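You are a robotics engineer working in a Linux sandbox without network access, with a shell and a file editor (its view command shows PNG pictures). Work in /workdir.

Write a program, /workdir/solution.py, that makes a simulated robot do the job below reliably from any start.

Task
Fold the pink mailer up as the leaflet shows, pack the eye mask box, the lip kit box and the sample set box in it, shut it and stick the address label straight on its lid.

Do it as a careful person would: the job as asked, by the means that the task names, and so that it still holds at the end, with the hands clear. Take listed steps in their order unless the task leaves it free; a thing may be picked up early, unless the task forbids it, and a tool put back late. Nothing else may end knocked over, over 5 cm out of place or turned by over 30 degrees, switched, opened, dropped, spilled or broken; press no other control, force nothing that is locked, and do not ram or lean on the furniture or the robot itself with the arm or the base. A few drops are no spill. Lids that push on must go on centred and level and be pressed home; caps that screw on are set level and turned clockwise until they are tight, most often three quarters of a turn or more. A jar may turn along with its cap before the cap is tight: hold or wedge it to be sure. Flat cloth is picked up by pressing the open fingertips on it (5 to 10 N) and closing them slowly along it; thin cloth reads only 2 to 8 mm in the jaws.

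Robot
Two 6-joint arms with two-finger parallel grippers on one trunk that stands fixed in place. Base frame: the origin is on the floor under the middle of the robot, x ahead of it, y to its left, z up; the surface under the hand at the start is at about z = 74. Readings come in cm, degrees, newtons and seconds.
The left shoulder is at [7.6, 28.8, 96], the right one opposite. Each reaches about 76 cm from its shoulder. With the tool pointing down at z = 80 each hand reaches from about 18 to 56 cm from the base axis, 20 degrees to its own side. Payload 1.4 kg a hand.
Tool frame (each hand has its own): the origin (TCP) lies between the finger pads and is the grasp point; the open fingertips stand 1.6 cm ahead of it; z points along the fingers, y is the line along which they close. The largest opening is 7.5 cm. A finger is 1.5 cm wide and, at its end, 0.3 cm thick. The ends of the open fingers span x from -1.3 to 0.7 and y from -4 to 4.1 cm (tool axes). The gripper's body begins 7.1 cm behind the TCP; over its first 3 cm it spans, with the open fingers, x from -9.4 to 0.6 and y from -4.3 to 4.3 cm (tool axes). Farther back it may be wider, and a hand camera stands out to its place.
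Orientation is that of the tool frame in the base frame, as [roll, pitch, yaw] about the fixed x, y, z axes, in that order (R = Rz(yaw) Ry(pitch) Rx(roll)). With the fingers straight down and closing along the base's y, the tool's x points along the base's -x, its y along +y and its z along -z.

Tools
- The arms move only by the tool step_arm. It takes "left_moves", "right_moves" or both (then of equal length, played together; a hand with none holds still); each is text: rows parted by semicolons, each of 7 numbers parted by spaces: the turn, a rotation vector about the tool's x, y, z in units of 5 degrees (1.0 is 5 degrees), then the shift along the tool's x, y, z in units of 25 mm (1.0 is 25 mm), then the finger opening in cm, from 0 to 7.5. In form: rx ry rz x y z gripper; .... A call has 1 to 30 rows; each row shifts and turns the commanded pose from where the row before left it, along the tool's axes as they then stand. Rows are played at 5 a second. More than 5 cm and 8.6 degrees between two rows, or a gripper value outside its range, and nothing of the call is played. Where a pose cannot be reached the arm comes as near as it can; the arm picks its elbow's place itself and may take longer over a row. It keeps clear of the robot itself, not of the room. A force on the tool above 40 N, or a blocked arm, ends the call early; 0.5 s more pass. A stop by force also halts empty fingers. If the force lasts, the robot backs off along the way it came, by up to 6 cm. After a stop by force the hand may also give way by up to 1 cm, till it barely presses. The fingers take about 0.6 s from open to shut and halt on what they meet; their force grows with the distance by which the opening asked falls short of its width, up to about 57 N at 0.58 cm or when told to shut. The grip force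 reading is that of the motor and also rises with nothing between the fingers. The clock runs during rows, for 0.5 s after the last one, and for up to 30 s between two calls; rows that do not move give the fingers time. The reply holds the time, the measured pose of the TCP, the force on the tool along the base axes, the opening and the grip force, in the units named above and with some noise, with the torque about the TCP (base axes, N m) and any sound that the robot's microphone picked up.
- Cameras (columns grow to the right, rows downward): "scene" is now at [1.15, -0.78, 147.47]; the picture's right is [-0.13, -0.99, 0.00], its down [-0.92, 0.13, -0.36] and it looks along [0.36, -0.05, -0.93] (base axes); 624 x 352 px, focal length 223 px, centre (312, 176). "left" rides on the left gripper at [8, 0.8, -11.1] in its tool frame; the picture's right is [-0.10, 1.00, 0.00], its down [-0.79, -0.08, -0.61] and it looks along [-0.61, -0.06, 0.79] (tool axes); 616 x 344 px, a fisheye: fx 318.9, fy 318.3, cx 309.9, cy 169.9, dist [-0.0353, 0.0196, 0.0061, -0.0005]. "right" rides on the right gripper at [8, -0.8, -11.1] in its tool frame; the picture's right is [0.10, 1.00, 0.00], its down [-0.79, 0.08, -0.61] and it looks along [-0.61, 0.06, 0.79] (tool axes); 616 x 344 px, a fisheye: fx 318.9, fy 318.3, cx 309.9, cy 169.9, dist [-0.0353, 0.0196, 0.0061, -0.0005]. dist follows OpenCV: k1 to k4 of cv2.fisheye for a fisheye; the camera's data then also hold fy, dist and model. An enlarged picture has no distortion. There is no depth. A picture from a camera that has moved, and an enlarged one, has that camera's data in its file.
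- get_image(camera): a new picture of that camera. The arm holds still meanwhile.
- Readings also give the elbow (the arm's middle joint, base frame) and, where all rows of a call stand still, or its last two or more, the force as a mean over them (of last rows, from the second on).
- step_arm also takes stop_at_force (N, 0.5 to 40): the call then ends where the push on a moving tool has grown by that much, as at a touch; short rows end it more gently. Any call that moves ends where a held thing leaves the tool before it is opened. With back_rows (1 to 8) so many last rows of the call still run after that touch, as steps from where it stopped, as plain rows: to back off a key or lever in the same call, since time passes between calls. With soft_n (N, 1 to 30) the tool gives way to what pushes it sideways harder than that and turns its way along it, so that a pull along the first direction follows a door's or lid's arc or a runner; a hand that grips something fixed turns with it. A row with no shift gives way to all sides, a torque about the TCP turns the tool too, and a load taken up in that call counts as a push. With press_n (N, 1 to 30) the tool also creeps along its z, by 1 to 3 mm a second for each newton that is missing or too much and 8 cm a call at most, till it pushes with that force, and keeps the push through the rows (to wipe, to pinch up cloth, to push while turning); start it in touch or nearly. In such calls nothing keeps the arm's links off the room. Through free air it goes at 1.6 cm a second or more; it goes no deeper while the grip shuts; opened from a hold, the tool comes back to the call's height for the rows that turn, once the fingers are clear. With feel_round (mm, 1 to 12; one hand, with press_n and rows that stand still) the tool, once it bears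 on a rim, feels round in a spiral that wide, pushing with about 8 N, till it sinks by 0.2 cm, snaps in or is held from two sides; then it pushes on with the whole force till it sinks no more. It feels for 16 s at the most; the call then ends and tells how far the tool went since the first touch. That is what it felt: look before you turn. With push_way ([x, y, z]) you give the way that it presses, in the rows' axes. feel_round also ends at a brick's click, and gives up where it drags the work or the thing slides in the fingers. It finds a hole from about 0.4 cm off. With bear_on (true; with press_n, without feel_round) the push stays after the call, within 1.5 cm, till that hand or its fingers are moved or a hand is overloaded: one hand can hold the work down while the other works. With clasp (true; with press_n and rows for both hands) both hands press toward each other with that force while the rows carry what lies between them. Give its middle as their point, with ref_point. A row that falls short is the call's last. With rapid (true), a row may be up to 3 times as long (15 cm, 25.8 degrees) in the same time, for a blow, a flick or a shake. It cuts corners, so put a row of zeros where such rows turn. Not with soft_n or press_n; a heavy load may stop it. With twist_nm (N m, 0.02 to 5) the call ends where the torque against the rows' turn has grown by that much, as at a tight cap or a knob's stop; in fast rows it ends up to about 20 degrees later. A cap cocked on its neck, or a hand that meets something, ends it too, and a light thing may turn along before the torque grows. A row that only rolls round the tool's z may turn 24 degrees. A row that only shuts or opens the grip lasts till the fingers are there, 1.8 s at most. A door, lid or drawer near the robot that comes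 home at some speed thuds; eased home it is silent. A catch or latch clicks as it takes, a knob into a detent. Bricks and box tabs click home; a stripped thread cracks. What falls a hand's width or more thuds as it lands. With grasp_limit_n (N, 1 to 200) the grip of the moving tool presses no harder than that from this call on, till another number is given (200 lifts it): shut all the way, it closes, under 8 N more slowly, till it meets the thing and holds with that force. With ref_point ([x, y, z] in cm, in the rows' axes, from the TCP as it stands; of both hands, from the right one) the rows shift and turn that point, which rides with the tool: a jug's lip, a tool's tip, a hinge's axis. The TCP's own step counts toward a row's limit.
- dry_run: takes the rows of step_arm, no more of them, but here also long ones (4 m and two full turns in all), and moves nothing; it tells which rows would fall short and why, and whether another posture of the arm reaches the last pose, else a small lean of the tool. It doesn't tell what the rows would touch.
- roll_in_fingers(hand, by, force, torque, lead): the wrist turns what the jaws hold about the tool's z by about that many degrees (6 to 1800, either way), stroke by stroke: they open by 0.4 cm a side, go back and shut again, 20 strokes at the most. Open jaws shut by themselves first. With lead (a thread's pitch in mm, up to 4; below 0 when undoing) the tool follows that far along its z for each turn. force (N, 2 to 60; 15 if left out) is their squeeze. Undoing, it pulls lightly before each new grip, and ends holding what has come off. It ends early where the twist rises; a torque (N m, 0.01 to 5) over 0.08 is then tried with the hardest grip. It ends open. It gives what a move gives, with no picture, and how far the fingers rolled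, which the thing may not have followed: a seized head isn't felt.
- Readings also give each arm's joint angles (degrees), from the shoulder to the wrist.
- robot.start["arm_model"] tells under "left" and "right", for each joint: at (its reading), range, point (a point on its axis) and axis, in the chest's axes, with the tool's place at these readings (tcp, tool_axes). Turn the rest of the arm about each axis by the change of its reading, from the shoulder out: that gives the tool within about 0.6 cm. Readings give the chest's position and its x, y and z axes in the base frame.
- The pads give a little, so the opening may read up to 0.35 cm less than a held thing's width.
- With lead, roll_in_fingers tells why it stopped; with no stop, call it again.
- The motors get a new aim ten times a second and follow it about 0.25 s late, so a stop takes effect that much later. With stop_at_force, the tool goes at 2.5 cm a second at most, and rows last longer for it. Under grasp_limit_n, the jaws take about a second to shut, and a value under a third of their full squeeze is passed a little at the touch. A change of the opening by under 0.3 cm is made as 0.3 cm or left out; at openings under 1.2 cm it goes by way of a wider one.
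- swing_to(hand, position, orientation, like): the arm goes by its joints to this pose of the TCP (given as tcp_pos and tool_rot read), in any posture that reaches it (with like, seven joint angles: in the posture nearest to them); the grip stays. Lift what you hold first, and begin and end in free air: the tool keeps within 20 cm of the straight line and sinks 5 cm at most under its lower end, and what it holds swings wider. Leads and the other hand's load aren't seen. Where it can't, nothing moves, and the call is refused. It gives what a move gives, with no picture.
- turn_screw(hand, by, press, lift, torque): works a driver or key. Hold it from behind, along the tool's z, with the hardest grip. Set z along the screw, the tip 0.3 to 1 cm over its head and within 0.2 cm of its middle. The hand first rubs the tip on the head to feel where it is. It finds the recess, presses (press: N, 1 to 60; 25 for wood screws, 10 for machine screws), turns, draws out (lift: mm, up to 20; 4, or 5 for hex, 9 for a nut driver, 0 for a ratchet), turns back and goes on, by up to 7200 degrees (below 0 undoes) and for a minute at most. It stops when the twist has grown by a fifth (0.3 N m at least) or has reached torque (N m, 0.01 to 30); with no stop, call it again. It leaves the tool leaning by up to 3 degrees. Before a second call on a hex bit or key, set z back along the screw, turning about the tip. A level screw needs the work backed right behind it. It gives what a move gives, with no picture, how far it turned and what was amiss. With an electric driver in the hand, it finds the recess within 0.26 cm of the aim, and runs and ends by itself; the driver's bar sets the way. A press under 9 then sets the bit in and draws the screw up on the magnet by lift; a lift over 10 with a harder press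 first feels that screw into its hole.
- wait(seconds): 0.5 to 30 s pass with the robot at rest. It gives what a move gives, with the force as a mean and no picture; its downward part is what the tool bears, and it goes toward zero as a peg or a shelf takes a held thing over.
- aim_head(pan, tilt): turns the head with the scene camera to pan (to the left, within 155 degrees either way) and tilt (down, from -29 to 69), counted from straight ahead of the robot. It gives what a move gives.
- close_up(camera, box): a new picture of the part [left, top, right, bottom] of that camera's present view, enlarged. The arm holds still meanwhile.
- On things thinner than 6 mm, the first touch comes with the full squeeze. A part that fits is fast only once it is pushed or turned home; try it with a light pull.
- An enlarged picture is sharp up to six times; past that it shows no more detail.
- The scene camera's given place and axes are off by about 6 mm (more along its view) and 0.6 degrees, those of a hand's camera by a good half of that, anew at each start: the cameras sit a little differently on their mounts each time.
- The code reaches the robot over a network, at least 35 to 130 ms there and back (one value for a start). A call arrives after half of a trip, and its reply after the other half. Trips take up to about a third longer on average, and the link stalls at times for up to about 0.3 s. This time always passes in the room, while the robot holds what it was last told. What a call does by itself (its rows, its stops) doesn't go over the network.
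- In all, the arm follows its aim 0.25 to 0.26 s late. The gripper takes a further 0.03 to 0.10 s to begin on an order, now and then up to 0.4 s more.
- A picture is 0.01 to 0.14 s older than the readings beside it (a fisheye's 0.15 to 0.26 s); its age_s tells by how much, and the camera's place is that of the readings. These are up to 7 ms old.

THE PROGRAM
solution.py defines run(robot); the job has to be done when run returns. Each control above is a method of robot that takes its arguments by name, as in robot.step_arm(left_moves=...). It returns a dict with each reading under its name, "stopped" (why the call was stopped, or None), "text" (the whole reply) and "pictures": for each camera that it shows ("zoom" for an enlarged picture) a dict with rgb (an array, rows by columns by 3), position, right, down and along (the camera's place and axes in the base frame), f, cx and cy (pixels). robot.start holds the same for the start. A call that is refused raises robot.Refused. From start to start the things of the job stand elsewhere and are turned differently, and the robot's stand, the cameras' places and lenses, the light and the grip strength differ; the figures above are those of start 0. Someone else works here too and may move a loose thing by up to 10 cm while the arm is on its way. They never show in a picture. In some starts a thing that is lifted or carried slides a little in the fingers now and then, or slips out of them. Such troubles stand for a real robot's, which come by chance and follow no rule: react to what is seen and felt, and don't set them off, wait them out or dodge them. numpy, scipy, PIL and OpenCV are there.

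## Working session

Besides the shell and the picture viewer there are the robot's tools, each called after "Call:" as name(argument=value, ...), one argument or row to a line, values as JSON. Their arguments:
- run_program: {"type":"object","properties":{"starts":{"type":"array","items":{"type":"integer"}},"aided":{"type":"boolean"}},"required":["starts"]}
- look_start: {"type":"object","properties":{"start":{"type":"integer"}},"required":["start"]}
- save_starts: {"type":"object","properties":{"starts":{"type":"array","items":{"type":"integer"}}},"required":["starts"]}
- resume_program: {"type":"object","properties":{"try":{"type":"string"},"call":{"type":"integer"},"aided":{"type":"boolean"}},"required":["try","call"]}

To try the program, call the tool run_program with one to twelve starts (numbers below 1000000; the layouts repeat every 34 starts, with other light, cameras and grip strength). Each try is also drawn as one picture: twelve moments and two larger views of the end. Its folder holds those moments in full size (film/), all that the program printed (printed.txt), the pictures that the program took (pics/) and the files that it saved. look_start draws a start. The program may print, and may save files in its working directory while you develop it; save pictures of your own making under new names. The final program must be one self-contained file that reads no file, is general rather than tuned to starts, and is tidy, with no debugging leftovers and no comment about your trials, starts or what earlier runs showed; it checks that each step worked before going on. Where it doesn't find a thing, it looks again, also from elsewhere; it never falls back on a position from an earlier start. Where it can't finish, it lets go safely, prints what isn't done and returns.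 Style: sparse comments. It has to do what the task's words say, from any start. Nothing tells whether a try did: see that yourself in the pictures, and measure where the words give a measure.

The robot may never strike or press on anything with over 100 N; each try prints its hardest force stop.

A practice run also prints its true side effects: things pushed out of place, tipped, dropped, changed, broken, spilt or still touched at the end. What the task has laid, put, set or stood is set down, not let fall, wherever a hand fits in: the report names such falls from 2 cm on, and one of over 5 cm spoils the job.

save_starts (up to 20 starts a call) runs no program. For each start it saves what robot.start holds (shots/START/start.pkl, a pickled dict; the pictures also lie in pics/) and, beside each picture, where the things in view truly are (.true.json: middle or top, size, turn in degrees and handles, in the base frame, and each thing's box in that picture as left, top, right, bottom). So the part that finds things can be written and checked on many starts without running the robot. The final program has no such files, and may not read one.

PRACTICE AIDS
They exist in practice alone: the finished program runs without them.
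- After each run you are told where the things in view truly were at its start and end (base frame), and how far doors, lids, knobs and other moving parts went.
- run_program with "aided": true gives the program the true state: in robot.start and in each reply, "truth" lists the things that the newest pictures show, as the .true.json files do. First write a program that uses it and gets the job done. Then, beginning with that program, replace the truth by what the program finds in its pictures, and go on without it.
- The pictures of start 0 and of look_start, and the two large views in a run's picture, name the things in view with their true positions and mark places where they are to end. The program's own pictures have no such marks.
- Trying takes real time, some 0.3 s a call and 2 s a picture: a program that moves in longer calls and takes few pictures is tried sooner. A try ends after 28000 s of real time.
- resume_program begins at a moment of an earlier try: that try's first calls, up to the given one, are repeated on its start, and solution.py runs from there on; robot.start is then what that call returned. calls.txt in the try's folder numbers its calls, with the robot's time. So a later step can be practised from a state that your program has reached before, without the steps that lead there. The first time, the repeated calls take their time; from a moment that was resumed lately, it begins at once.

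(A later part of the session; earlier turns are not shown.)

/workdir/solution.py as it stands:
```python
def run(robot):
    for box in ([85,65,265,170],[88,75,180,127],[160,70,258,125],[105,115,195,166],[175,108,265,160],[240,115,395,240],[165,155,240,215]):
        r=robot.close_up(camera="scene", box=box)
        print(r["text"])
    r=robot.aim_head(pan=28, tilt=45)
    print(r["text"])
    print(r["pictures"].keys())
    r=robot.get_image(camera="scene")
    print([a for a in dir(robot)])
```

Call:
run_program(
  starts=[4],
)

```text
start 4: the program ran to its end; ended at 2 s after 9 calls; force stops 0; side effects: none; picture: runs/003_start4/film.png
truly, at the start (base frame, cm): pink mailer middle [36.6, -5.0, 74.1], turned -91.0 degrees; eye mask box middle [46.0, -43.1, 74.8], turned -52.0 degrees; pink mailer inside top [37.0, -5.0, 74.3], turned -91.0 degrees; lip kit box middle [29.1, -38.5, 74.8], turned -45.0 degrees; sample set box middle [51.3, -26.4, 74.8], turned 76.0 degrees; address label middle [39.3, 32.5, 81.5], turned -111.0 degrees; pink mailer right inner wall middle [36.3, -24.4, 74.1], turned to 0.0 degrees (shut 90.0, open 0.0); label feeder middle [42.6, 31.2, 77.7], turned -111.0 degrees; pink mailer right wall top middle [36.4, -21.0, 74.1], turned to 0.0 degrees (shut 90.0, open 0.0); pink mailer right front ear middle [27.5, -16.5, 74.1], turned to -0.0 degrees (shut 90.0, open 0.0); pink mailer right outer wall middle [36.4, -17.5, 74.1], turned to -0.0 degrees (shut 90.0, open 0.0); pink mailer right back ear middle [45.4, -16.8, 74.1], turned to 0.0 degrees (shut 90.0, open 0.0); pink mailer front wall middle [27.6, -4.9, 74.1], turned to 0.0 degrees (shut 90.0, open 0.0); pink mailer left inner wall middle [37.0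, 14.4, 74.1], turned to 0.0 degrees (shut 90.0, open 0.0); mailer leaflet middle [63.4, 36.2, 87.3], turned -90.0 degrees; pink mailer left wall top middle [36.9, 11.0, 74.1], turned to 0.0 degrees (shut 90.0, open 0.0)
truly, at the end (base frame, cm): pink mailer middle [36.6, -5.0, 74.1], turned -91.0 degrees; eye mask box middle [46.0, -43.1, 74.8], turned -52.0 degrees; pink mailer inside top [37.0, -5.0, 74.3], turned -91.0 degrees; lip kit box middle [29.1, -38.5, 74.8], turned -45.0 degrees; sample set box middle [51.3, -26.4, 74.8], turned 76.0 degrees; address label middle [39.3, 32.5, 81.5], turned -111.0 degrees; pink mailer right inner wall middle [36.3, -24.4, 74.1], turned to 0.0 degrees (shut 90.0, open 0.0); label feeder middle [42.6, 31.2, 77.7], turned -111.0 degrees; pink mailer right wall top middle [36.4, -21.0, 74.1], turned to 0.0 degrees (shut 90.0, open 0.0); pink mailer right front ear middle [27.5, -16.5, 74.1], turned to -0.0 degrees (shut 90.0, open 0.0); pink mailer right outer wall middle [36.4, -17.5, 74.1], turned to -0.0 degrees (shut 90.0, open 0.0); pink mailer right back ear middle [45.4, -16.8, 74.1], turned to 0.0 degrees (shut 90.0, open 0.0); pink mailer front wall middle [27.6, -4.9, 74.1], turned to 0.0 degrees (shut 90.0, open 0.0); pink mailer left inner wall middle [37.0, 14.4, 74.1], turned to 0.0 degrees (shut 90.0, open 0.0); mailer leaflet middle [63.4, 36.2, 87.3], turned -90.0 degrees; pink mailer left wall top middle [36.9, 11.0, 74.1], turned to 0.0 degrees (shut 90.0, open 0.0)
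truly, parts that move: pink mailer right inner wall turns from 90 (shut) to 0 (open) degrees: 0 at the start, 0 to 0 on the way, 0 at the end; pink mailer right wall top turns from 90 (shut) to 0 (open) degrees: 0 at the start, 0 to 0 on the way, 0 at the end; pink mailer right front ear turns from 90 (shut) to 0 (open) degrees: -0 at the start, -0 to -0 on the way, -0 at the end; pink mailer right outer wall turns from 90 (shut) to 0 (open) degrees: -0 at the start, -0 to -0 on the way, -0 at the end; pink mailer right back ear turns from 90 (shut) to 0 (open) degrees: 0 at the start, 0 to 0 on the way, 0 at the end; pink mailer front wall turns from 90 (shut) to 0 (open) degrees: 0 at the start, 0 to 0 on the way, 0 at the end; pink mailer left inner wall turns from 90 (shut) to 0 (open) degrees: 0 at the start, 0 to 0 on the way, 0 at the end; pink mailer left wall top turns from 90 (shut) to 0 (open) degrees: 0 at the start, 0 to 0 on the way, 0 at the end
3.35 times; it has an f, cx and cy of its own
6.77 times; it has an f, cx and cy of its own
6.37 times; it has an f, cx and cy of its own
6.90 times; it has an f, cx and cy of its own
6.77 times; it has an f, cx and cy of its own
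2.82 times; it has an f, cx and cy of its own
5.87 times; it has an f, cx and cy of its own
time_s: 2.2
left_tcp_pos: [30.02, 39.05, 95.43]
left_tool_rot: [179.7, -1.0, -179.8]
left_contact_force: [-0.6, -0.7, 0.2]
left_torque: [0.03, 0.0, -0.03]
left_opening: 7.49
left_gripper_force: 0.0
left_joint angles: [-17.4, 6.9, 0.0, 103.4, 70.7, 90.6, -17.1]
left_elbow: [10.9, 31.49, 122.19]
right_tcp_pos: [28.28, -27.9, 95.49]
right_tool_rot: [-179.5, 0.5, 179.8]
right_contact_force: [-0.1, 0.9, 0.0]
right_torque: [-0.01, -0.01, -0.03]
right_opening: 7.49
right_gripper_force: 0.0
right_joint angles: [4.8, -1.1, 0.0, 111.3, 69.3, 90.6, 5.1]
right_elbow: [7.49, -29.91, 122.4]
chest position: [-0.0, 0.01, 96.0]
chest axes: [[1.0, 0.0, 0.0], [0.0, 1.0, 0.0], [0.0, 0.0, 1.0]]
head pan, tilt: [28.0, 45.1]
dict_keys([])
['Refused', '__class__', '__copy__', '__deepcopy__', '__delattr__', '__dict__', '__dir__', '__doc__', '__eq__', '__firstlineno__', '__format__', '__ge__', '__getattr__', '__getattribute__', '__getstate__', '__gt__', '__hash__', '__init__', '__init_subclass__', '__le__', '__lt__', '__module__', '__ne__', '__new__', '__reduce__', '__reduce_ex__', '__repr__', '__setattr__', '__sizeof__', '__static_attributes__', '__str__', '__subclasshook__', '__weakref__', '_answer', '_n', 'start']
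```

```bash
cd /workdir; ls -R runs/003_start4; cat runs/003_start4/calls.txt
```

```text
runs/003_start4:
calls.txt
film
film.png
pics
printed.txt
solution.py

runs/003_start4/film:
00_0s.png
01_0s.png
02_0s.png
03_2s.png
04_2s.png
05_2s.png
06_2s.png
07_2s.png
08_2s.png
09_2s.png
10_2s.png
11_2s.png

runs/003_start4/pics:
000_left.json
000_left.png
000_right.json
000_right.png
000_scene.json
000_scene.png
001_zoom.json
001_zoom.png
002_zoom.json
002_zoom.png
003_zoom.json
003_zoom.png
004_zoom.json
004_zoom.png
005_zoom.json
005_zoom.png
006_zoom.json
006_zoom.png
007_zoom.json
007_zoom.png
009_scene.json
009_scene.png
1 0.1 s close_up
2 0.2 s close_up
3 0.3 s close_up
4 0.4 s close_up
5 0.5 s close_up
6 0.6 s close_up
7 0.7 s close_up
8 2.2 s aim_head
9 2.3 s get_image
```

View /workdir/runs/003_start4/film.png

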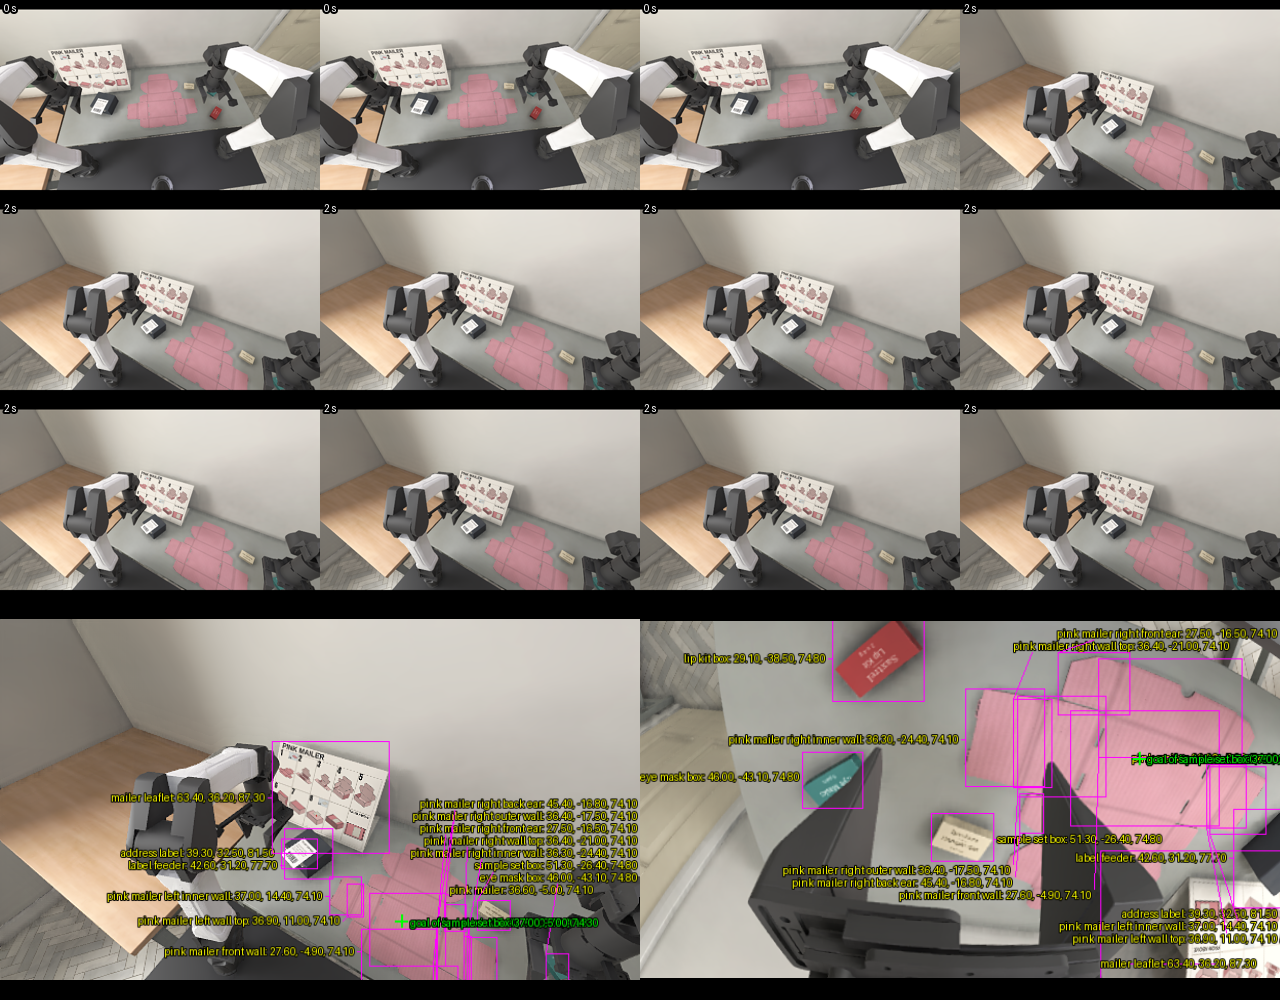

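```bash
cd /workdir; python3 -c "
from PIL import Image
ims=[Image.open(f'runs/003_start4/pics/00{s}_zoom.png') for s in range(2,6)]
print([i.size for i in ims])
W=Image.new('RGB',(624*2,352*2))
for i,im in enumerate(ims): W.paste(im,(624*(i%2),352*(i//2)))
W=W.resize((W.width*3//2,W.height*3//2),Image.LANCZOS)
W.save('m1.png')
ims=[Image.open(f'runs/003_start4/pics/00{s}_zoom.png') for s in (1,6,7)]
print([i.size for i in ims])
W=Image.new('RGB',(624*2,352*2))
for i,im in enumerate(ims): W.paste(im,(624*(i%2),352*(i//2)))
W=W.resize((W.width*3//2,W.height*3//2),Image.LANCZOS)
W.save('m2.png')"
```

```text
[(624, 352), (624, 352), (624, 352), (624, 352)]
[(624, 352), (624, 352), (624, 352)]
```

View /workdir/m1.png

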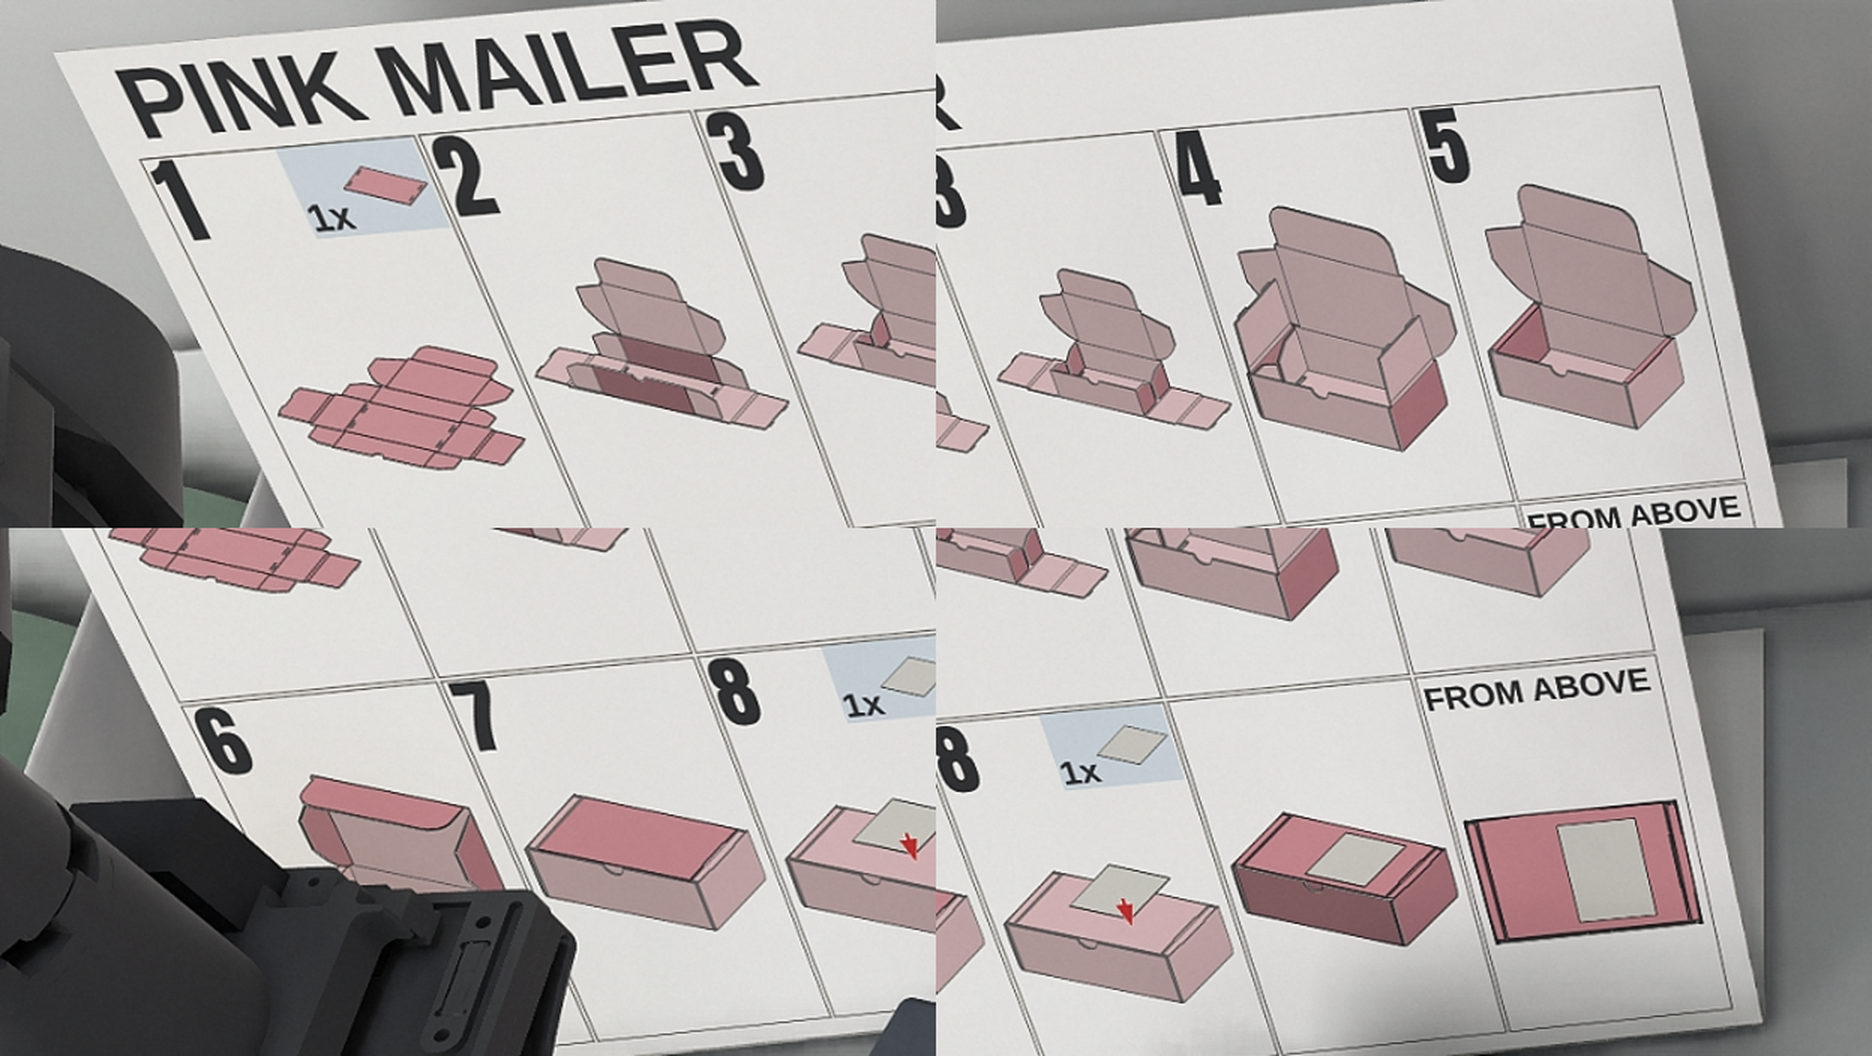

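View /workdir/m2.png

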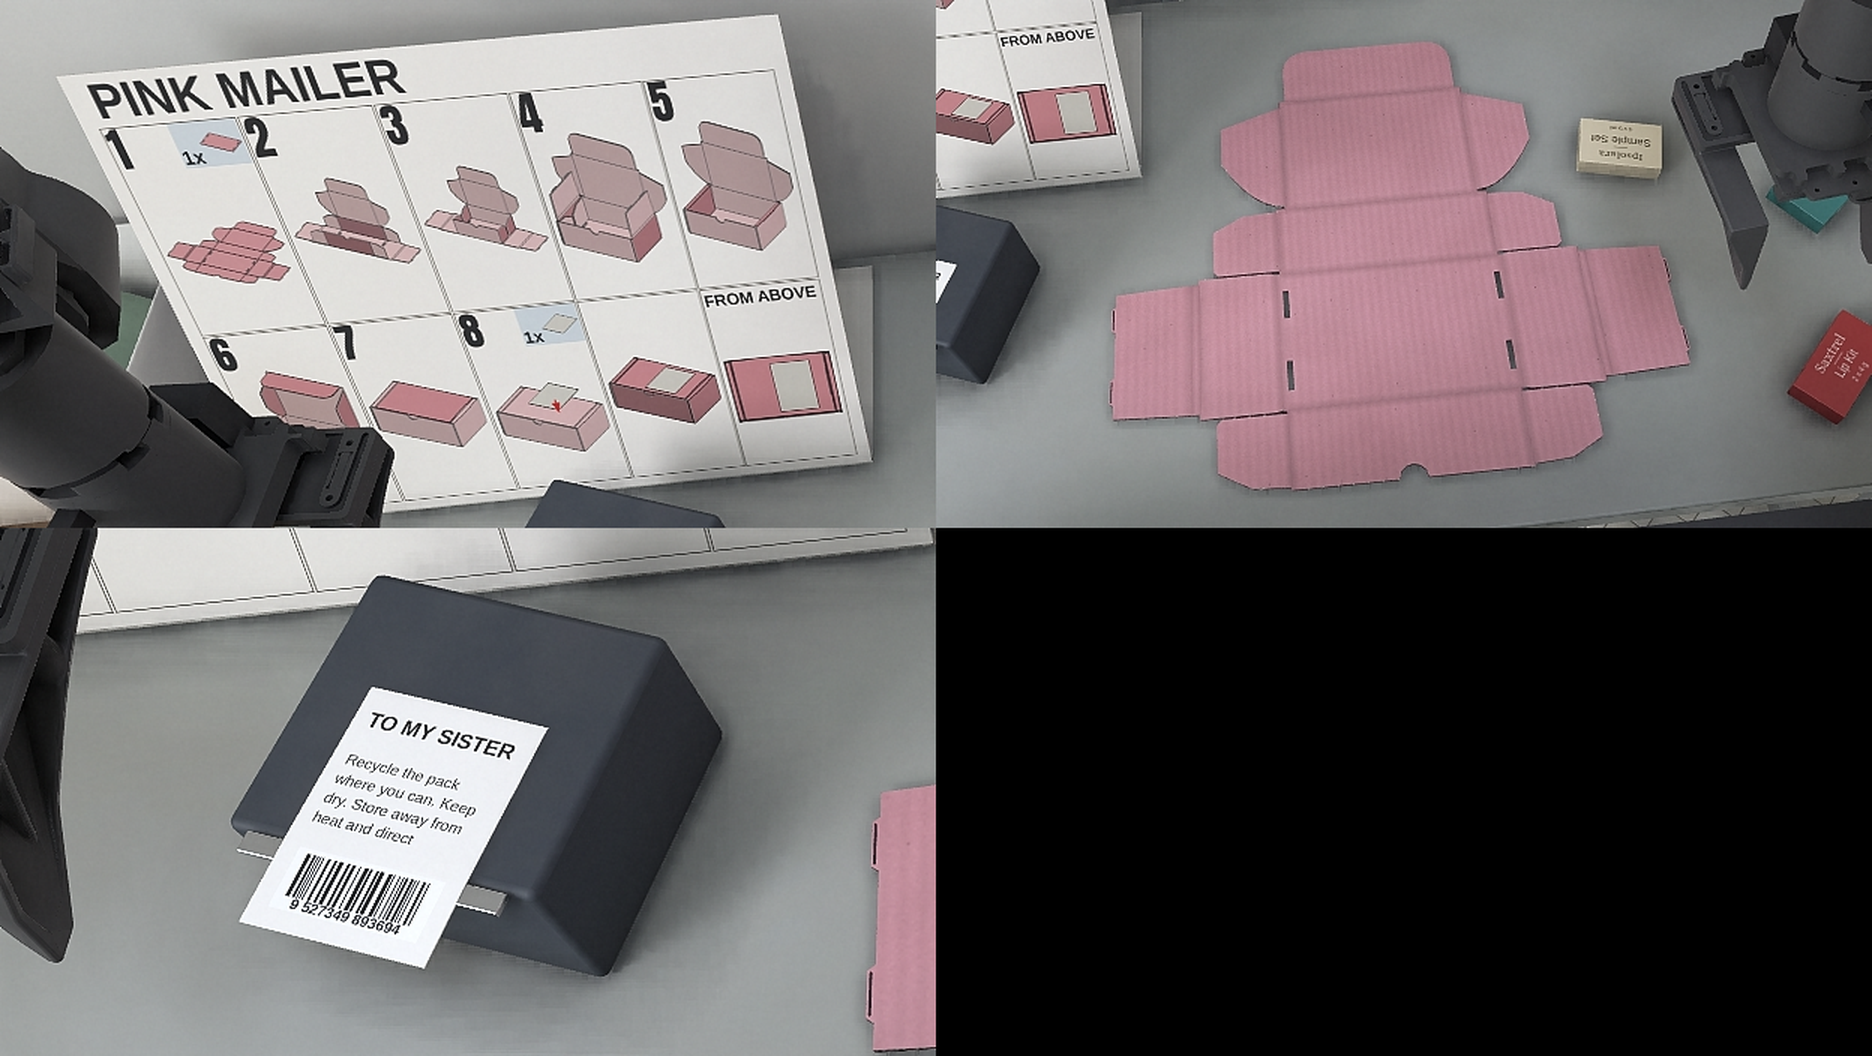

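```bash
mkdir -p /workdir/dev; cd /workdir; cat > dev/geo.py <<'EOF'
import json,numpy as np,collections
acc=collections.defaultdict(list)
for s in range(34):
    names={}
    for c in ['scene','left','right']:
        d=json.load(open(f'shots/{s}/pics/000_{c}.true.json'))
        for t in d['things']: names[t['name']]=t
    m=names['pink mailer']
    c=np.array(m['centre'][:2])
    pts=[t['axis'] for n,t in names.items() if n in('pink mailer back wall','pink mailer lid')]
    a=np.radians(m['yaw'])
    if pts: a=np.arctan2(pts[0][1],pts[0][0])
    R=np.array([[np.cos(a),-np.sin(a)],[np.sin(a),np.cos(a)]])
    for n,t in names.items():
        if n.startswith('pink'):
            for k in ('centre','pivot','top'):
                if k in t: acc[n,k].append(R.T@(np.array(t[k][:2])-c))
            if 'handles' in t: acc[n,'h'].append(R.T@(np.array(t['handles'][0][:2])-c))
    if 'label feeder' in names: print(s,names['label feeder']['centre'],names['label feeder']['yaw'],names['address label']['centre'], end=' ')
    if 'mailer leaflet' in names: print(s,'leaf',names['mailer leaflet']['centre'],names['mailer leaflet']['yaw'],end='')
    if 'label feeder' in names or 'mailer leaflet' in names: print()
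for k in sorted(acc): print(k,np.mean(acc[k],0).round(2),len(acc[k]))
EOF
python3 dev/geo.py; python3 - <<'EOF'
import pickle,numpy as np
for s in range(0,34,3):
    d=pickle.load(open(f'/workdir/shots/{s}/start.pkl','rb'))
    p=d['pictures']
    print(s,d['chest position'],d['chest axes'][0],d['head pan, tilt'],p['scene']['position'],p['scene']['f'],p['scene']['rgb'].shape,p['left']['f'],p['left']['rgb'].shape,p['left']['dist'],d['arm_model']['left']['point'][0])
EOF
```

```text
4 [42.6, 31.2, 77.7] -111.0 [39.3, 32.5, 81.5] 4 leaf [63.4, 36.2, 87.3] -90.0
13 [44.1, 35.5, 77.7] -91.0 [40.5, 35.6, 81.5] 13 leaf [62.1, 40.4, 87.3] -89.0
20 [50.6, 39.2, 77.7] -87.0 [47.1, 39.1, 81.5] 
('pink mailer', 'centre') [0. 0.] 34
('pink mailer back wall', 'centre') [0.02 9.06] 20
('pink mailer back wall', 'pivot') [0.01 5.91] 20
('pink mailer front wall', 'centre') [ 0.01 -9.02] 31
('pink mailer front wall', 'pivot') [ 0.01 -5.9 ] 31
('pink mailer inside', 'top') [0.01 0.41] 34
('pink mailer left back ear', 'centre') [-11.6    8.93] 21
('pink mailer left back ear', 'h') [-13.68   8.54] 21
('pink mailer left back ear', 'pivot') [-8.96  9.13] 21
('pink mailer left front ear', 'centre') [-11.62  -8.93] 31
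('pink mailer left front ear', 'h') [-13.69  -8.52] 31
('pink mailer left front ear', 'pivot') [-8.98 -9.12] 31
('pink mailer left inner wall', 'centre') [-1.94e+01 -1.00e-02] 24
('pink mailer left inner wall', 'h') [-21.71   0.  ] 24
('pink mailer left inner wall', 'pivot') [-1.63e+01 -1.00e-02] 24
('pink mailer left lid wing', 'centre') [-10.49  18.01] 6
('pink mailer left lid wing', 'h') [-12.75  19.23] 6
('pink mailer left lid wing', 'pivot') [-8.17 17.78] 6
('pink mailer left outer wall', 'centre') [-1.249e+01 -1.000e-02] 31
('pink mailer left outer wall', 'pivot') [-9.32 -0.01] 31
('pink mailer left wall top', 'centre') [-1.597e+01 -1.000e-02] 31
('pink mailer left wall top', 'pivot') [-1.561e+01 -1.000e-02] 31
('pink mailer lid', 'centre') [1.000e-02 1.796e+01] 8
('pink mailer lid', 'pivot') [ 0.03 12.19] 8
('pink mailer right back ear', 'centre') [11.61  8.92] 17
('pink mailer right back ear', 'h') [13.68  8.53] 17
('pink mailer right back ear', 'pivot') [8.98 9.13] 17
('pink mailer right front ear', 'centre') [11.63 -8.92] 25
('pink mailer right front ear', 'h') [13.69 -8.53] 25
('pink mailer right front ear', 'pivot') [ 9.   -9.12] 25
('pink mailer right inner wall', 'centre') [19.43 -0.03] 21
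('pink mailer right inner wall', 'h') [ 2.175e+01 -2.000e-02] 21
('pink mailer right inner wall', 'pivot') [16.31 -0.  ] 21
('pink mailer right lid wing', 'centre') [10.53 18.  ] 8
('pink mailer right lid wing', 'h') [12.79 19.23] 8
('pink mailer right lid wing', 'pivot') [ 8.18 17.79] 8
('pink mailer right outer wall', 'centre') [12.51 -0.  ] 27
('pink mailer right outer wall', 'pivot') [9.33 0.  ] 27
('pink mailer right wall top', 'centre') [15.99 -0.  ] 25
('pink mailer right wall top', 'pivot') [ 1.564e+01 -1.000e-02] 25
('pink mailer tuck flap', 'centre') [ 0.05 26.48] 3
('pink mailer tuck flap', 'h') [ 0.05 28.43] 3
('pink mailer tuck flap', 'pivot') [ 0.06 23.64] 3
0 [0.02, 0.01, 96.0] [1.0, 0.0, 0.0] [-7.7, 68.8] [  1.15  -0.78 147.47] 223.2 (352, 624, 3) 318.9 (344, 616, 3) [-0.0353  0.0196  0.0061 -0.0005] [6.0, 30.0, -4.09]
3 [-0.0, -0.01, 96.0] [1.0, 0.0, 0.0] [-2.6, 62.7] [  2.    -0.3  148.12] 279.2 (352, 624, 3) 318.9 (344, 616, 3) [-0.0353  0.0196  0.0061 -0.0005] [6.0, 30.0, -4.09]
6 [0.01, -0.01, 96.01] [1.0, 0.0004, 0.0] [3.2, 68.5] [  1.24   0.33 147.51] 273.8 (352, 624, 3) 318.9 (344, 616, 3) [-0.0353  0.0196  0.0061 -0.0005] [6.0, 30.0, -4.09]
9 [-0.0, -0.01, 95.99] [1.0, 0.0, 0.0] [14.4, 61.3] [  2.03   1.69 148.22] 233.0 (352, 624, 3) 318.9 (344, 616, 3) [-0.0353  0.0196  0.0061 -0.0005] [6.0, 30.0, -4.09]
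12 [0.01, -0.01, 96.0] [1.0, 0.0, 0.0] [5.9, 63.9] [  1.83   0.67 147.99] 290.6 (352, 624, 3) 318.9 (344, 616, 3) [-0.0353  0.0196  0.0061 -0.0005] [6.0, 30.0, -4.09]
15 [-0.0, 0.01, 96.01] [1.0, 0.0, 0.0] [-4.5, 52.9] [  3.15  -0.6  149.36] 248.3 (352, 624, 3) 318.9 (344, 616, 3) [-0.0353  0.0196  0.0061 -0.0005] [6.0, 30.0, -4.09]
18 [0.0, 0.01, 96.02] [1.0, 0.0, 0.0] [-2.3, 64.2] [  1.82  -0.26 147.96] 258.0 (352, 624, 3) 318.9 (344, 616, 3) [-0.0353  0.0196  0.0061 -0.0005] [6.0, 30.0, -4.09]
21 [0.01, -0.01, 96.0] [1.0, 0.0, 0.0] [-5.0, 59.4] [  2.4   -0.61 148.53] 269.0 (352, 624, 3) 318.9 (344, 616, 3) [-0.0353  0.0196  0.0061 -0.0005] [6.0, 30.0, -4.09]
24 [-0.0, -0.01, 96.0] [1.0, 0.0, 0.0] [11.1, 65.2] [  1.57   1.22 147.84] 244.3 (352, 624, 3) 318.9 (344, 616, 3) [-0.0353  0.0196  0.0061 -0.0005] [6.0, 30.0, -4.09]
27 [0.01, 0.0, 96.0] [1.0, 0.0004, 0.0] [15.9, 61.7] [  1.89   1.85 148.25] 214.5 (352, 624, 3) 318.9 (344, 616, 3) [-0.0353  0.0196  0.0061 -0.0005] [6.0, 30.0, -4.09]
30 [-0.0, -0.01, 96.0] [1.0, 0.0, 0.0] [1.4, 58.0] [  2.6    0.18 148.69] 284.2 (352, 624, 3) 318.9 (344, 616, 3) [-0.0353  0.0196  0.0061 -0.0005] [6.0, 30.0, -4.09]
33 [-0.02, -0.01, 95.98] [1.0, 0.0, 0.0] [-4.0, 61.6] [  2.14  -0.47 148.25] 247.6 (352, 624, 3) 318.9 (344, 616, 3) [-0.0353  0.0196  0.0061 -0.0005] [6.0, 30.0, -4.09]
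```

```bash
cd /workdir; cat > dev/base.py <<'EOF'
import numpy as np, cv2, json, pickle, time
from scipy.spatial.transform import Rotation as Rot

TABLE = 74.0
DOWN = np.diag([-1.0, 1.0, -1.0])
def rx(a): return Rot.from_euler("x", a, degrees=True).as_matrix()
def ry(a): return Rot.from_euler("y", a, degrees=True).as_matrix()
def rz(a): return Rot.from_euler("z", a, degrees=True).as_matrix()
def V(*a): return np.array(a, float)
def unit(v): return np.asarray(v, float) / np.linalg.norm(v)
def ori(heading, tilt=0.0, roll=0.0):
    return rz(heading) @ ry(-tilt) @ DOWN @ rz(roll)
def rpy(R): return Rot.from_matrix(R).as_euler("xyz", degrees=True)
def from_rpy(a): return Rot.from_euler("xyz", a, degrees=True).as_matrix()
def rotvec(R): return np.degrees(Rot.from_matrix(R).as_rotvec())
def from_rotvec(v): return Rot.from_rotvec(np.radians(v)).as_matrix()

class Kin:
    USE = [0, 1, 3, 4, 5, 6]
    def __init__(s, m, chest=(0, 0, 96.0)):
        s.at = np.array(m["at"])[s.USE]
        s.lim = np.array(m["range"])[s.USE]
        s.pt = np.array(m["point"])[s.USE] + chest
        s.ax = np.array([unit(m["axis"][i]) for i in s.USE])
        s.p0 = np.array(m["tcp"]) + chest
        u, _, vt = np.linalg.svd(np.array(m["tool_axes"]).T)
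        s.R0 = u @ vt
    def fk(s, q, full=False):
        R, t = np.eye(3), np.zeros(3)
        pts, axs = [], []
        for a, c, d in zip(s.ax, s.pt, np.radians(q - s.at)):
            pts.append(R @ c + t); axs.append(R @ a)
            Q = cv2.Rodrigues(a * d)[0]
            t = t + R @ (c - Q @ c); R = R @ Q
        if full: return R @ s.p0 + t, R @ s.R0, np.array(pts), np.array(axs)
        return R @ s.p0 + t, R @ s.R0
    def ik(s, p, R, q=None, margin=1.0):
        q = V(0, 30, 80, 50, 90, 0) if q is None else np.array(q, float)
        for _ in range(60):
            p1, R1, pts, axs = s.fk(q, True)
            e = np.r_[p - p1, 20 * cv2.Rodrigues(R @ R1.T)[0].ravel()]
            if np.linalg.norm(e) < 0.01: break
            J = np.r_[np.cross(axs, p1 - pts).T, 20 * axs.T]
            d = np.degrees(np.linalg.solve(J.T @ J + 1.0 * np.eye(6), J.T @ e))
            d *= min(1, 25 / (np.abs(d).max() + 1e-9))
            q = np.clip(q + d, s.lim[:, 0] + margin, s.lim[:, 1] - margin)
        return q, float(np.linalg.norm(e))

class Bot:
    def __init__(s, robot):
        s.r = robot
        s.last = robot.start
        s.cmd, s.grip = {}, {}
        for h in ("left", "right"):
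            s.cmd[h] = s.pose(h); s.grip[h] = s.last[h + "_opening"]
        s.grip = {h: float(np.clip(g, 0, 7.5)) for h, g in s.grip.items()}
    def pose(s, h):
        return np.array(s.last[h + "_tcp_pos"], float), from_rpy(s.last[h + "_tool_rot"])
    def force(s, h): return np.array(s.last[h + "_contact_force"])
    def rows(s, h, way, speed, turn):
        p, R = s.cmd[h]; g = s.grip[h]; out = []
        for w in way:
            p1 = p if w[0] is None else np.array(w[0], float)
            R1 = R if w[1] is None else w[1]
            g1 = g if len(w) < 3 or w[2] is None else w[2]
            v = rotvec(R.T @ R1)
            n = max(1, int(np.ceil(max(np.linalg.norm(p1 - p) / speed, np.linalg.norm(v) / turn) - 1e-6)))
            for i in range(1, n + 1):
                out.append((p + (p1 - p) * i / n, R @ from_rotvec(v * i / n), g1))
            p, R, g = p1, R1, g1
        return out
    def move(s, left=None, right=None, speed=3.0, turn=8.0, **kw):
        ways = {h: s.rows(h, w, speed, turn) for h, w in (("left", left), ("right", right)) if w}
        n = max(map(len, ways.values()))
        for h in ways: ways[h] += [ways[h][-1]] * (n - len(ways[h]))
        for k in range(0, n, 30):
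            args = {}
            for h, w in ways.items():
                p, R = s.cmd[h]; t = []
                for p1, R1, g in w[k:k + 30]:
                    t.append(" ".join("%.4f" % x for x in np.r_[rotvec(R.T @ R1) / 5, R.T @ (p1 - p) / 2.5, g]))
                    p, R = p1, R1
                s.cmd[h] = (p, R); s.grip[h] = g
                args[h + "_moves"] = "; ".join(t)
            s.last = s.r.step_arm(**args, **kw)
            if s.last["stopped"]: break
        return s.last
    def show(s, tag=""):
        for h in ("left", "right"):
            p, R = s.pose(h); pc, Rc = s.cmd[h]
            print(tag, h, p.round(2), "err", (p - pc).round(2), rotvec(R @ Rc.T).round(1), "F", s.force(h), "open", s.last[h + "_opening"], "q", s.last[h + "_joint angles"], s.last["stopped"] or "")

def project(pic, P):
    d = np.asarray(P, float) - pic["position"]
    x, y, z = d @ pic["right"], d @ pic["down"], d @ pic["along"]
    if pic.get("model") == "fisheye":
        r = np.hypot(x, y) + 1e-9; t = np.arctan2(r, z); k = pic["dist"]
        td = t * (1 + t**2 * (k[0] + t**2 * (k[1] + t**2 * (k[2] + t**2 * k[3]))))
        return np.stack([pic["cx"] + pic["f"] * td * x / r, pic["cy"] + pic["fy"] * td * y / r], -1)
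    return np.stack([pic["cx"] + pic["f"] * x / z, pic["cy"] + pic["f"] * y / z], -1)
def zoom(robot, cam, P, half):
    c = project(cam, P); w = cam["f"] * half / np.dot(np.array(P) - cam["position"], cam["along"])
    return robot.close_up(camera="scene", box=[int(c[0] - w), int(c[1] - w * 352 / 624), int(c[0] + w), int(c[1] + w * 352 / 624)])
EOF
cat > dev/mk.sh <<'EOF'
#!/bin/bash
cd /workdir; cat "$@" > solution.py
EOF
chmod +x dev/mk.sh
cat > dev/mont.py <<'EOF'
import sys,glob,os
from PIL import Image, ImageDraw
# usage: mont.py out cols scale files...
out,cols,sc=sys.argv[1],int(sys.argv[2]),float(sys.argv[3]); fs=sys.argv[4:]
w,h=int(624*sc),int(352*sc)
W=Image.new('RGB',(w*cols,h*((len(fs)+cols-1)//cols)))
for i,f in enumerate(fs):
    im=Image.open(f).convert('RGB'); k=min(w/im.width,h/im.height); im=im.resize((int(im.width*k),int(im.height*k)),Image.LANCZOS)
    ImageDraw.Draw(im).text((3,3),os.path.basename(f)[:-4],fill=(255,255,0))
    W.paste(im,(w*(i%cols),h*(i//cols)))
W.save(out)
EOF
cat > dev/e1.py <<'EOF'
def run(robot):
    b=Bot(robot); cam=robot.start["pictures"]["scene"]
    b.show("start")
    r=b.move(left=[(V(30,30,100),ori(0))], right=[(V(34,-8,95),ori(50,30),7.5)])
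    print(r["text"]); print(r["pictures"].keys()); print([k for k in r])
    b.show("a")
    for R,g in ((ori(60,70,90),7.5),(ori(60,70,90),0),(ori(60,70,0),0),(ori(60,70,0),7.5),(ori(60,70,-90),0)):
        b.move(right=[(V(34,-2,95),R,g)]+[(None,None)]*3); b.show("b")
        p,R=b.pose("right")
        zoom(robot,cam,p-R[:,2]*5-R[:,0]*2,16)
        zoom(robot,cam,p-R[:,2]*1,7)
    for i in range(3):
        b.move(right=[(None,None)]); b.show("still")
EOF
dev/mk.sh dev/base.py dev/e1.py
```

```text
(no output)
```

Call:
run_program(
  starts=[4],
  aided=true,
)

```text
start 4: the program ran to its end; ended at 20 s after 19 calls; force stops 0; side effects: none; picture: runs/004_start4/film.png
truly, at the start (base frame, cm): pink mailer middle [36.6, -5.0, 74.1], turned -91.0 degrees; eye mask box middle [46.0, -43.1, 74.8], turned -52.0 degrees; pink mailer inside top [37.0, -5.0, 74.3], turned -91.0 degrees; lip kit box middle [29.1, -38.5, 74.8], turned -45.0 degrees; sample set box middle [51.3, -26.4, 74.8], turned 76.0 degrees; address label middle [39.3, 32.5, 81.5], turned -111.0 degrees; pink mailer right inner wall middle [36.3, -24.4, 74.1], turned to 0.0 degrees (shut 90.0, open 0.0); label feeder middle [42.6, 31.2, 77.7], turned -111.0 degrees; pink mailer right wall top middle [36.4, -21.0, 74.1], turned to 0.0 degrees (shut 90.0, open 0.0); pink mailer right front ear middle [27.5, -16.5, 74.1], turned to -0.0 degrees (shut 90.0, open 0.0); pink mailer right outer wall middle [36.4, -17.5, 74.1], turned to -0.0 degrees (shut 90.0, open 0.0); pink mailer right back ear middle [45.4, -16.8, 74.1], turned to 0.0 degrees (shut 90.0, open 0.0); pink mailer front wall middle [27.6, -4.9, 74.1], turned to 0.0 degrees (shut 90.0, open 0.0);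 pink mailer left inner wall middle [37.0, 14.4, 74.1], turned to 0.0 degrees (shut 90.0, open 0.0); mailer leaflet middle [63.4, 36.2, 87.3], turned -90.0 degrees; pink mailer left wall top middle [36.9, 11.0, 74.1], turned to 0.0 degrees (shut 90.0, open 0.0)
truly, at the end (base frame, cm): pink mailer middle [36.6, -5.0, 74.1], turned -91.0 degrees; eye mask box middle [46.0, -43.1, 74.8], turned -52.0 degrees; pink mailer inside top [37.0, -5.0, 74.3], turned -91.0 degrees; lip kit box middle [29.1, -38.5, 74.8], turned -45.0 degrees; sample set box middle [51.3, -26.4, 74.8], turned 76.0 degrees; address label middle [39.3, 32.5, 81.5], turned -111.0 degrees; pink mailer front wall middle [27.6, -4.9, 74.1], turned to 0.0 degrees (shut 90.0, open 0.0); pink mailer left outer wall middle [36.9, 7.5, 74.1], turned to -0.0 degrees (shut 90.0, open 0.0); pink mailer back wall middle [45.7, -5.2, 74.1], turned to -0.0 degrees (shut 90.0, open 0.0); pink mailer left front ear middle [27.9, 6.7, 74.1], turned to -0.0 degrees (shut 90.0, open 0.0); pink mailer left wall top middle [36.9, 11.0, 74.1], turned to 0.0 degrees (shut 90.0, open 0.0); pink mailer left back ear middle [45.8, 6.4, 74.1], turned to 0.0 degrees (shut 90.0, open 0.0); label feeder middle [42.6, 31.2, 77.7], turned -111.0 degrees; pink mailer right outer wall middle [36.4, -17.5, 74.1], turned to -0.0 degrees (shut 90.0, open 0.0); pink mailer right front ear middle [27.5, -16.5, 74.1], turned to -0.0 degrees (shut 90.0, open 0.0); pink mailer left inner wall middle [37.0, 14.4, 74.1], turned to 0.0 degrees (shut 90.0, open 0.0)
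truly, parts that move: pink mailer right inner wall turns from 90 (shut) to 0 (open) degrees: 0 at the start, 0 to 0 on the way, 0 at the end; pink mailer right wall top turns from 90 (shut) to 0 (open) degrees: 0 at the start, 0 to 0 on the way, 0 at the end; pink mailer right front ear turns from 90 (shut) to 0 (open) degrees: -0 at the start, -0 to -0 on the way, -0 at the end; pink mailer right outer wall turns from 90 (shut) to 0 (open) degrees: -0 at the start, -0 to -0 on the way, -0 at the end; pink mailer right back ear turns from 90 (shut) to 0 (open) degrees: 0 at the start, 0 to 0 on the way, 0 at the end; pink mailer front wall turns from 90 (shut) to 0 (open) degrees: 0 at the start, 0 to 0 on the way, 0 at the end; pink mailer left inner wall turns from 90 (shut) to 0 (open) degrees: 0 at the start, 0 to 0 on the way, 0 at the end; pink mailer left wall top turns from 90 (shut) to 0 (open) degrees: 0 at the start, 0 to 0 on the way, 0 at the end
8 -0.2] F [-0.2  0.3  0.1] open 7.49 q [-0.2, 3.7, 0.0, 97.9, 79.2, 90.2, -0.4] 
a right [33.87 -8.62 94.9 ] err [-0.13 -0.62 -0.1 ] [-0.5  0.5 -1.1] F [-1.3 -0.9  0.1] open 7.49 q [35.8, 1.2, 0.0, 112.5, 37.7, 83.5, -11.5] 
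b left [30.17 30.18 99.31] err [ 0.17  0.18 -0.69] [ 0.2  0.8 -0.2] F [-0.4 -0.1 -1.5] open 7.49 q [-0.2, 3.7, 0.0, 97.9, 79.2, 90.2, -0.4] 
b right [34.09 -1.91 95.44] err [0.09 0.09 0.44] [ 0.2 -0.7  0.5] F [0.  0.3 1. ] open 7.49 q [27.0, 2.4, 0.0, 148.5, -38.0, 58.8, 77.1] 
b left [30.17 30.18 99.31] err [ 0.17  0.18 -0.69] [ 0.2  0.8 -0.2] F [ 0.   1.4 -1.1] open 7.49 q [-0.2, 3.7, 0.0, 97.9, 79.2, 90.2, -0.4] 
b right [34.13 -1.93 95.43] err [0.13 0.07 0.43] [ 0.4 -0.6  0.1] F [ 0.3 -1.   0.7] open 0.0 q [27.0, 2.4, 0.0, 148.6, -38.3, 59.1, 77.5] 
b left [30.17 30.18 99.31] err [ 0.17  0.18 -0.69] [ 0.2  0.8 -0.2] F [-0.8  0.3 -0.8] open 7.49 q [-0.2, 3.7, 0.0, 97.9, 79.2, 90.2, -0.4] 
b right [34.11 -1.78 94.79] err [ 0.11  0.22 -0.21] [0.2 0.8 0.3] F [ 1.7  0.4 -0.5] open 0.0 q [36.9, -6.0, 0.0, 145.7, -27.9, 67.9, -7.8] 
b left [30.17 30.18 99.31] err [ 0.17  0.18 -0.69] [ 0.2  0.8 -0.2] F [ 0.5  0.3 -0.6] open 7.49 q [-0.2, 3.7, 0.0, 97.9, 79.2, 90.2, -0.4] 
b right [34.13 -1.79 94.89] err [ 0.13  0.21 -0.11] [0.2 0.6 0.1] F [ 0.9  0.2 -0.4] open 7.49 q [36.9, -6.1, 0.0, 145.7, -27.9, 68.1, -7.8] 
b left [30.17 30.18 99.31] err [ 0.17  0.18 -0.69] [ 0.2  0.8 -0.2] F [-0.3  1.  -0.4] open 7.49 q [-0.2, 3.7, 0.0, 97.9, 79.2, 90.2, -0.4] 
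b right [34.11 -1.89 95.42] err [0.11 0.11 0.42] [ 0.5  0.4 -0.2] F [0.3 0.7 0.7] open 0.0 q [45.5, -5.3, 0.0, 156.6, -40.8, 76.4, -94.4] 
still left [30.17 30.18 99.31] err [ 0.17  0.18 -0.69] [ 0.2  0.8 -0.2] F [0.6 0.9 0.2] open 7.49 q [-0.2, 3.7, 0.0, 97.9, 79.2, 90.2, -0.4] 
still right [34.11 -1.89 95.42] err [0.11 0.11 0.42] [ 0.5  0.4 -0.2] F [-0.1  0.1  0.5] open 0.0 q [45.5, -5.3, 0.0, 156.6, -40.8, 76.4, -94.4] 
still left [30.17 30.18 99.31] err [ 0.17  0.18 -0.69] [ 0.2  0.8 -0.2] F [-0.1  0.7 -0.7] open 7.49 q [-0.2, 3.7, 0.0, 97.9, 79.2, 90.2, -0.4] 
still right [34.11 -1.89 95.42] err [0.11 0.11 0.42] [ 0.5  0.4 -0.2] F [-0.5  0.7  0.5] open 0.0 q [45.5, -5.3, 0.0, 156.6, -40.8, 76.4, -94.4] 
still left [30.17 30.18 99.31] err [ 0.17  0.18 -0.69] [ 0.2  0.8 -0.2] F [-0.7  0.6 -0.4] open 7.49 q [-0.2, 3.7, 0.0, 97.9, 79.2, 90.2, -0.4] 
still right [34.11 -1.89 95.42] err [0.11 0.11 0.42] [ 0.5  0.4 -0.2] F [-0.5 -0.1  1. ] open 0.0 q [45.5, -5.3, 0.0, 156.6, -40.8, 76.4, -94.4]
```

```bash
cd /workdir; head -32 runs/004_start4/printed.txt | cut -c1-400; ls runs/004_start4/pics | tr '\n' ' '; python3 dev/mont.py m1.png 3 1 $(ls runs/004_start4/pics/*zoom.png | head -9)
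```

```text
start left [30.02 39.06 95.43] err [0. 0. 0.] [0. 0. 0.] F [ 0.9  0.4 -0.5] open 7.49 q [-17.4, 6.9, 0.0, 103.4, 70.7, 90.6, -17.1] 
start right [ 28.28 -27.88  95.49] err [0. 0. 0.] [0. 0. 0.] F [ 0.3 -0.1  0. ] open 7.49 q [4.9, -1.1, 0.0, 111.3, 69.3, 90.5, 5.1] 
time_s: 2.2
left_tcp_pos: [30.17, 30.18, 99.31]
left_tool_rot: [179.8, -0.8, 179.8]
left_contact_force: [-0.2, 0.3, 0.1]
left_torque: [0.0, -0.04, -0.03]
left_opening: 7.49
left_gripper_force: 0.1
left_joint angles: [-0.2, 3.7, 0.0, 97.9, 79.2, 90.2, -0.4]
left_elbow: [9.7, 30.01, 122.3]
right_tcp_pos: [33.87, -8.62, 94.9]
right_tool_rot: [179.9, 29.3, -131.1]
right_contact_force: [-1.3, -0.9, 0.1]
right_torque: [-0.03, 0.01, -0.02]
right_opening: 7.49
right_gripper_force: 0.0
right_joint angles: [35.8, 1.2, 0.0, 112.5, 37.7, 83.5, -11.5]
right_elbow: [8.1, -28.51, 122.41]
left joints allow a turn about the tool's z of: [120.0, -120.0]
right joints allow a turn about the tool's z of: [130.0, -110.0]
chest position: [-0.0, 0.01, 96.0]
chest axes: [[1.0, 0.0, 0.0], [0.0, 1.0, 0.0], [0.0, 0.0, 1.0]]
head pan, tilt: [-6.6, 61.4]
dict_keys([])
['stopped', 'text', 'time_s', 'left_tcp_pos', 'left_tool_rot', 'left_contact_force', 'left_torque', 'left_opening', 'left_gripper_force', 'left_joint angles', 'left_elbow', 'right_tcp_pos', 'right_tool_rot', 'right_contact_force', 'right_torque', 'right_opening', 'right_gripper_force', 'right_joint angles', 'right_elbow', "left joints allow a turn about the tool's z of", "right joints allow a turn
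a left [30.17 30.18 99.31] err [ 0.17  0.18 -0.69] [ 0.2  0.8 -0.2] F [-0.2  0.3  0.1] open 7.49 q [-0.2, 3.7, 0.0, 97.9, 79.2, 90.2, -0.4] 
a right [33.87 -8.62 94.9 ] err [-0.13 -0.62 -0.1 ] [-0.5  0.5 -1.1] F [-1.3 -0.9  0.1] open 7.49 q [35.8, 1.2, 0.0, 112.5, 37.7, 83.5, -11.5] 
b left [30.17 30.18 99.31] err [ 0.17  0.18 -0.69] [ 0.2  0.8 -0.2] F [-0.4 -0.1 -1.5] open 7.49 q [-0.2, 3.7, 0.0, 97.9, 79.2, 90.2, -0.4] 
b right [34.09 -1.91 95.44] err [0.09 0.09 0.44] [ 0.2 -0.7  0.5] F [0.  0.3 1. ] open 7.49 q [27.0, 2.4, 0.0, 148.5, -38.0, 58.8, 77.1] 
b left [30.17 30.18 99.31] err [ 0.17  0.18 -0.69] [ 0.2  0.8 -0.2] F [ 0.   1.4 -1.1] open 7.49 q [-0.2, 3.7, 0.0, 97.9, 79.2, 90.2, -0.4] 
b right [34.13 -1.93 95.43] err [0.13 0.07 0.43] [ 0.4 -0.6  0.1] F [ 0.3 -1.   0.7] open 0.0 q [27.0, 2.4, 0.0, 148.6, -38.3, 59.1, 77.5] 
000_left.json 000_left.png 000_right.json 000_right.png 000_scene.json 000_scene.png 004_zoom.json 004_zoom.png 005_zoom.json 005_zoom.png 007_zoom.json 007_zoom.png 008_zoom.json 008_zoom.png 011_zoom.json 011_zoom.png 012_zoom.json 012_zoom.png 014_zoom.json 014_zoom.png 015_zoom.json 015_zoom.png 018_zoom.json 018_zoom.png 019_zoom.json 019_zoom.png 
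```

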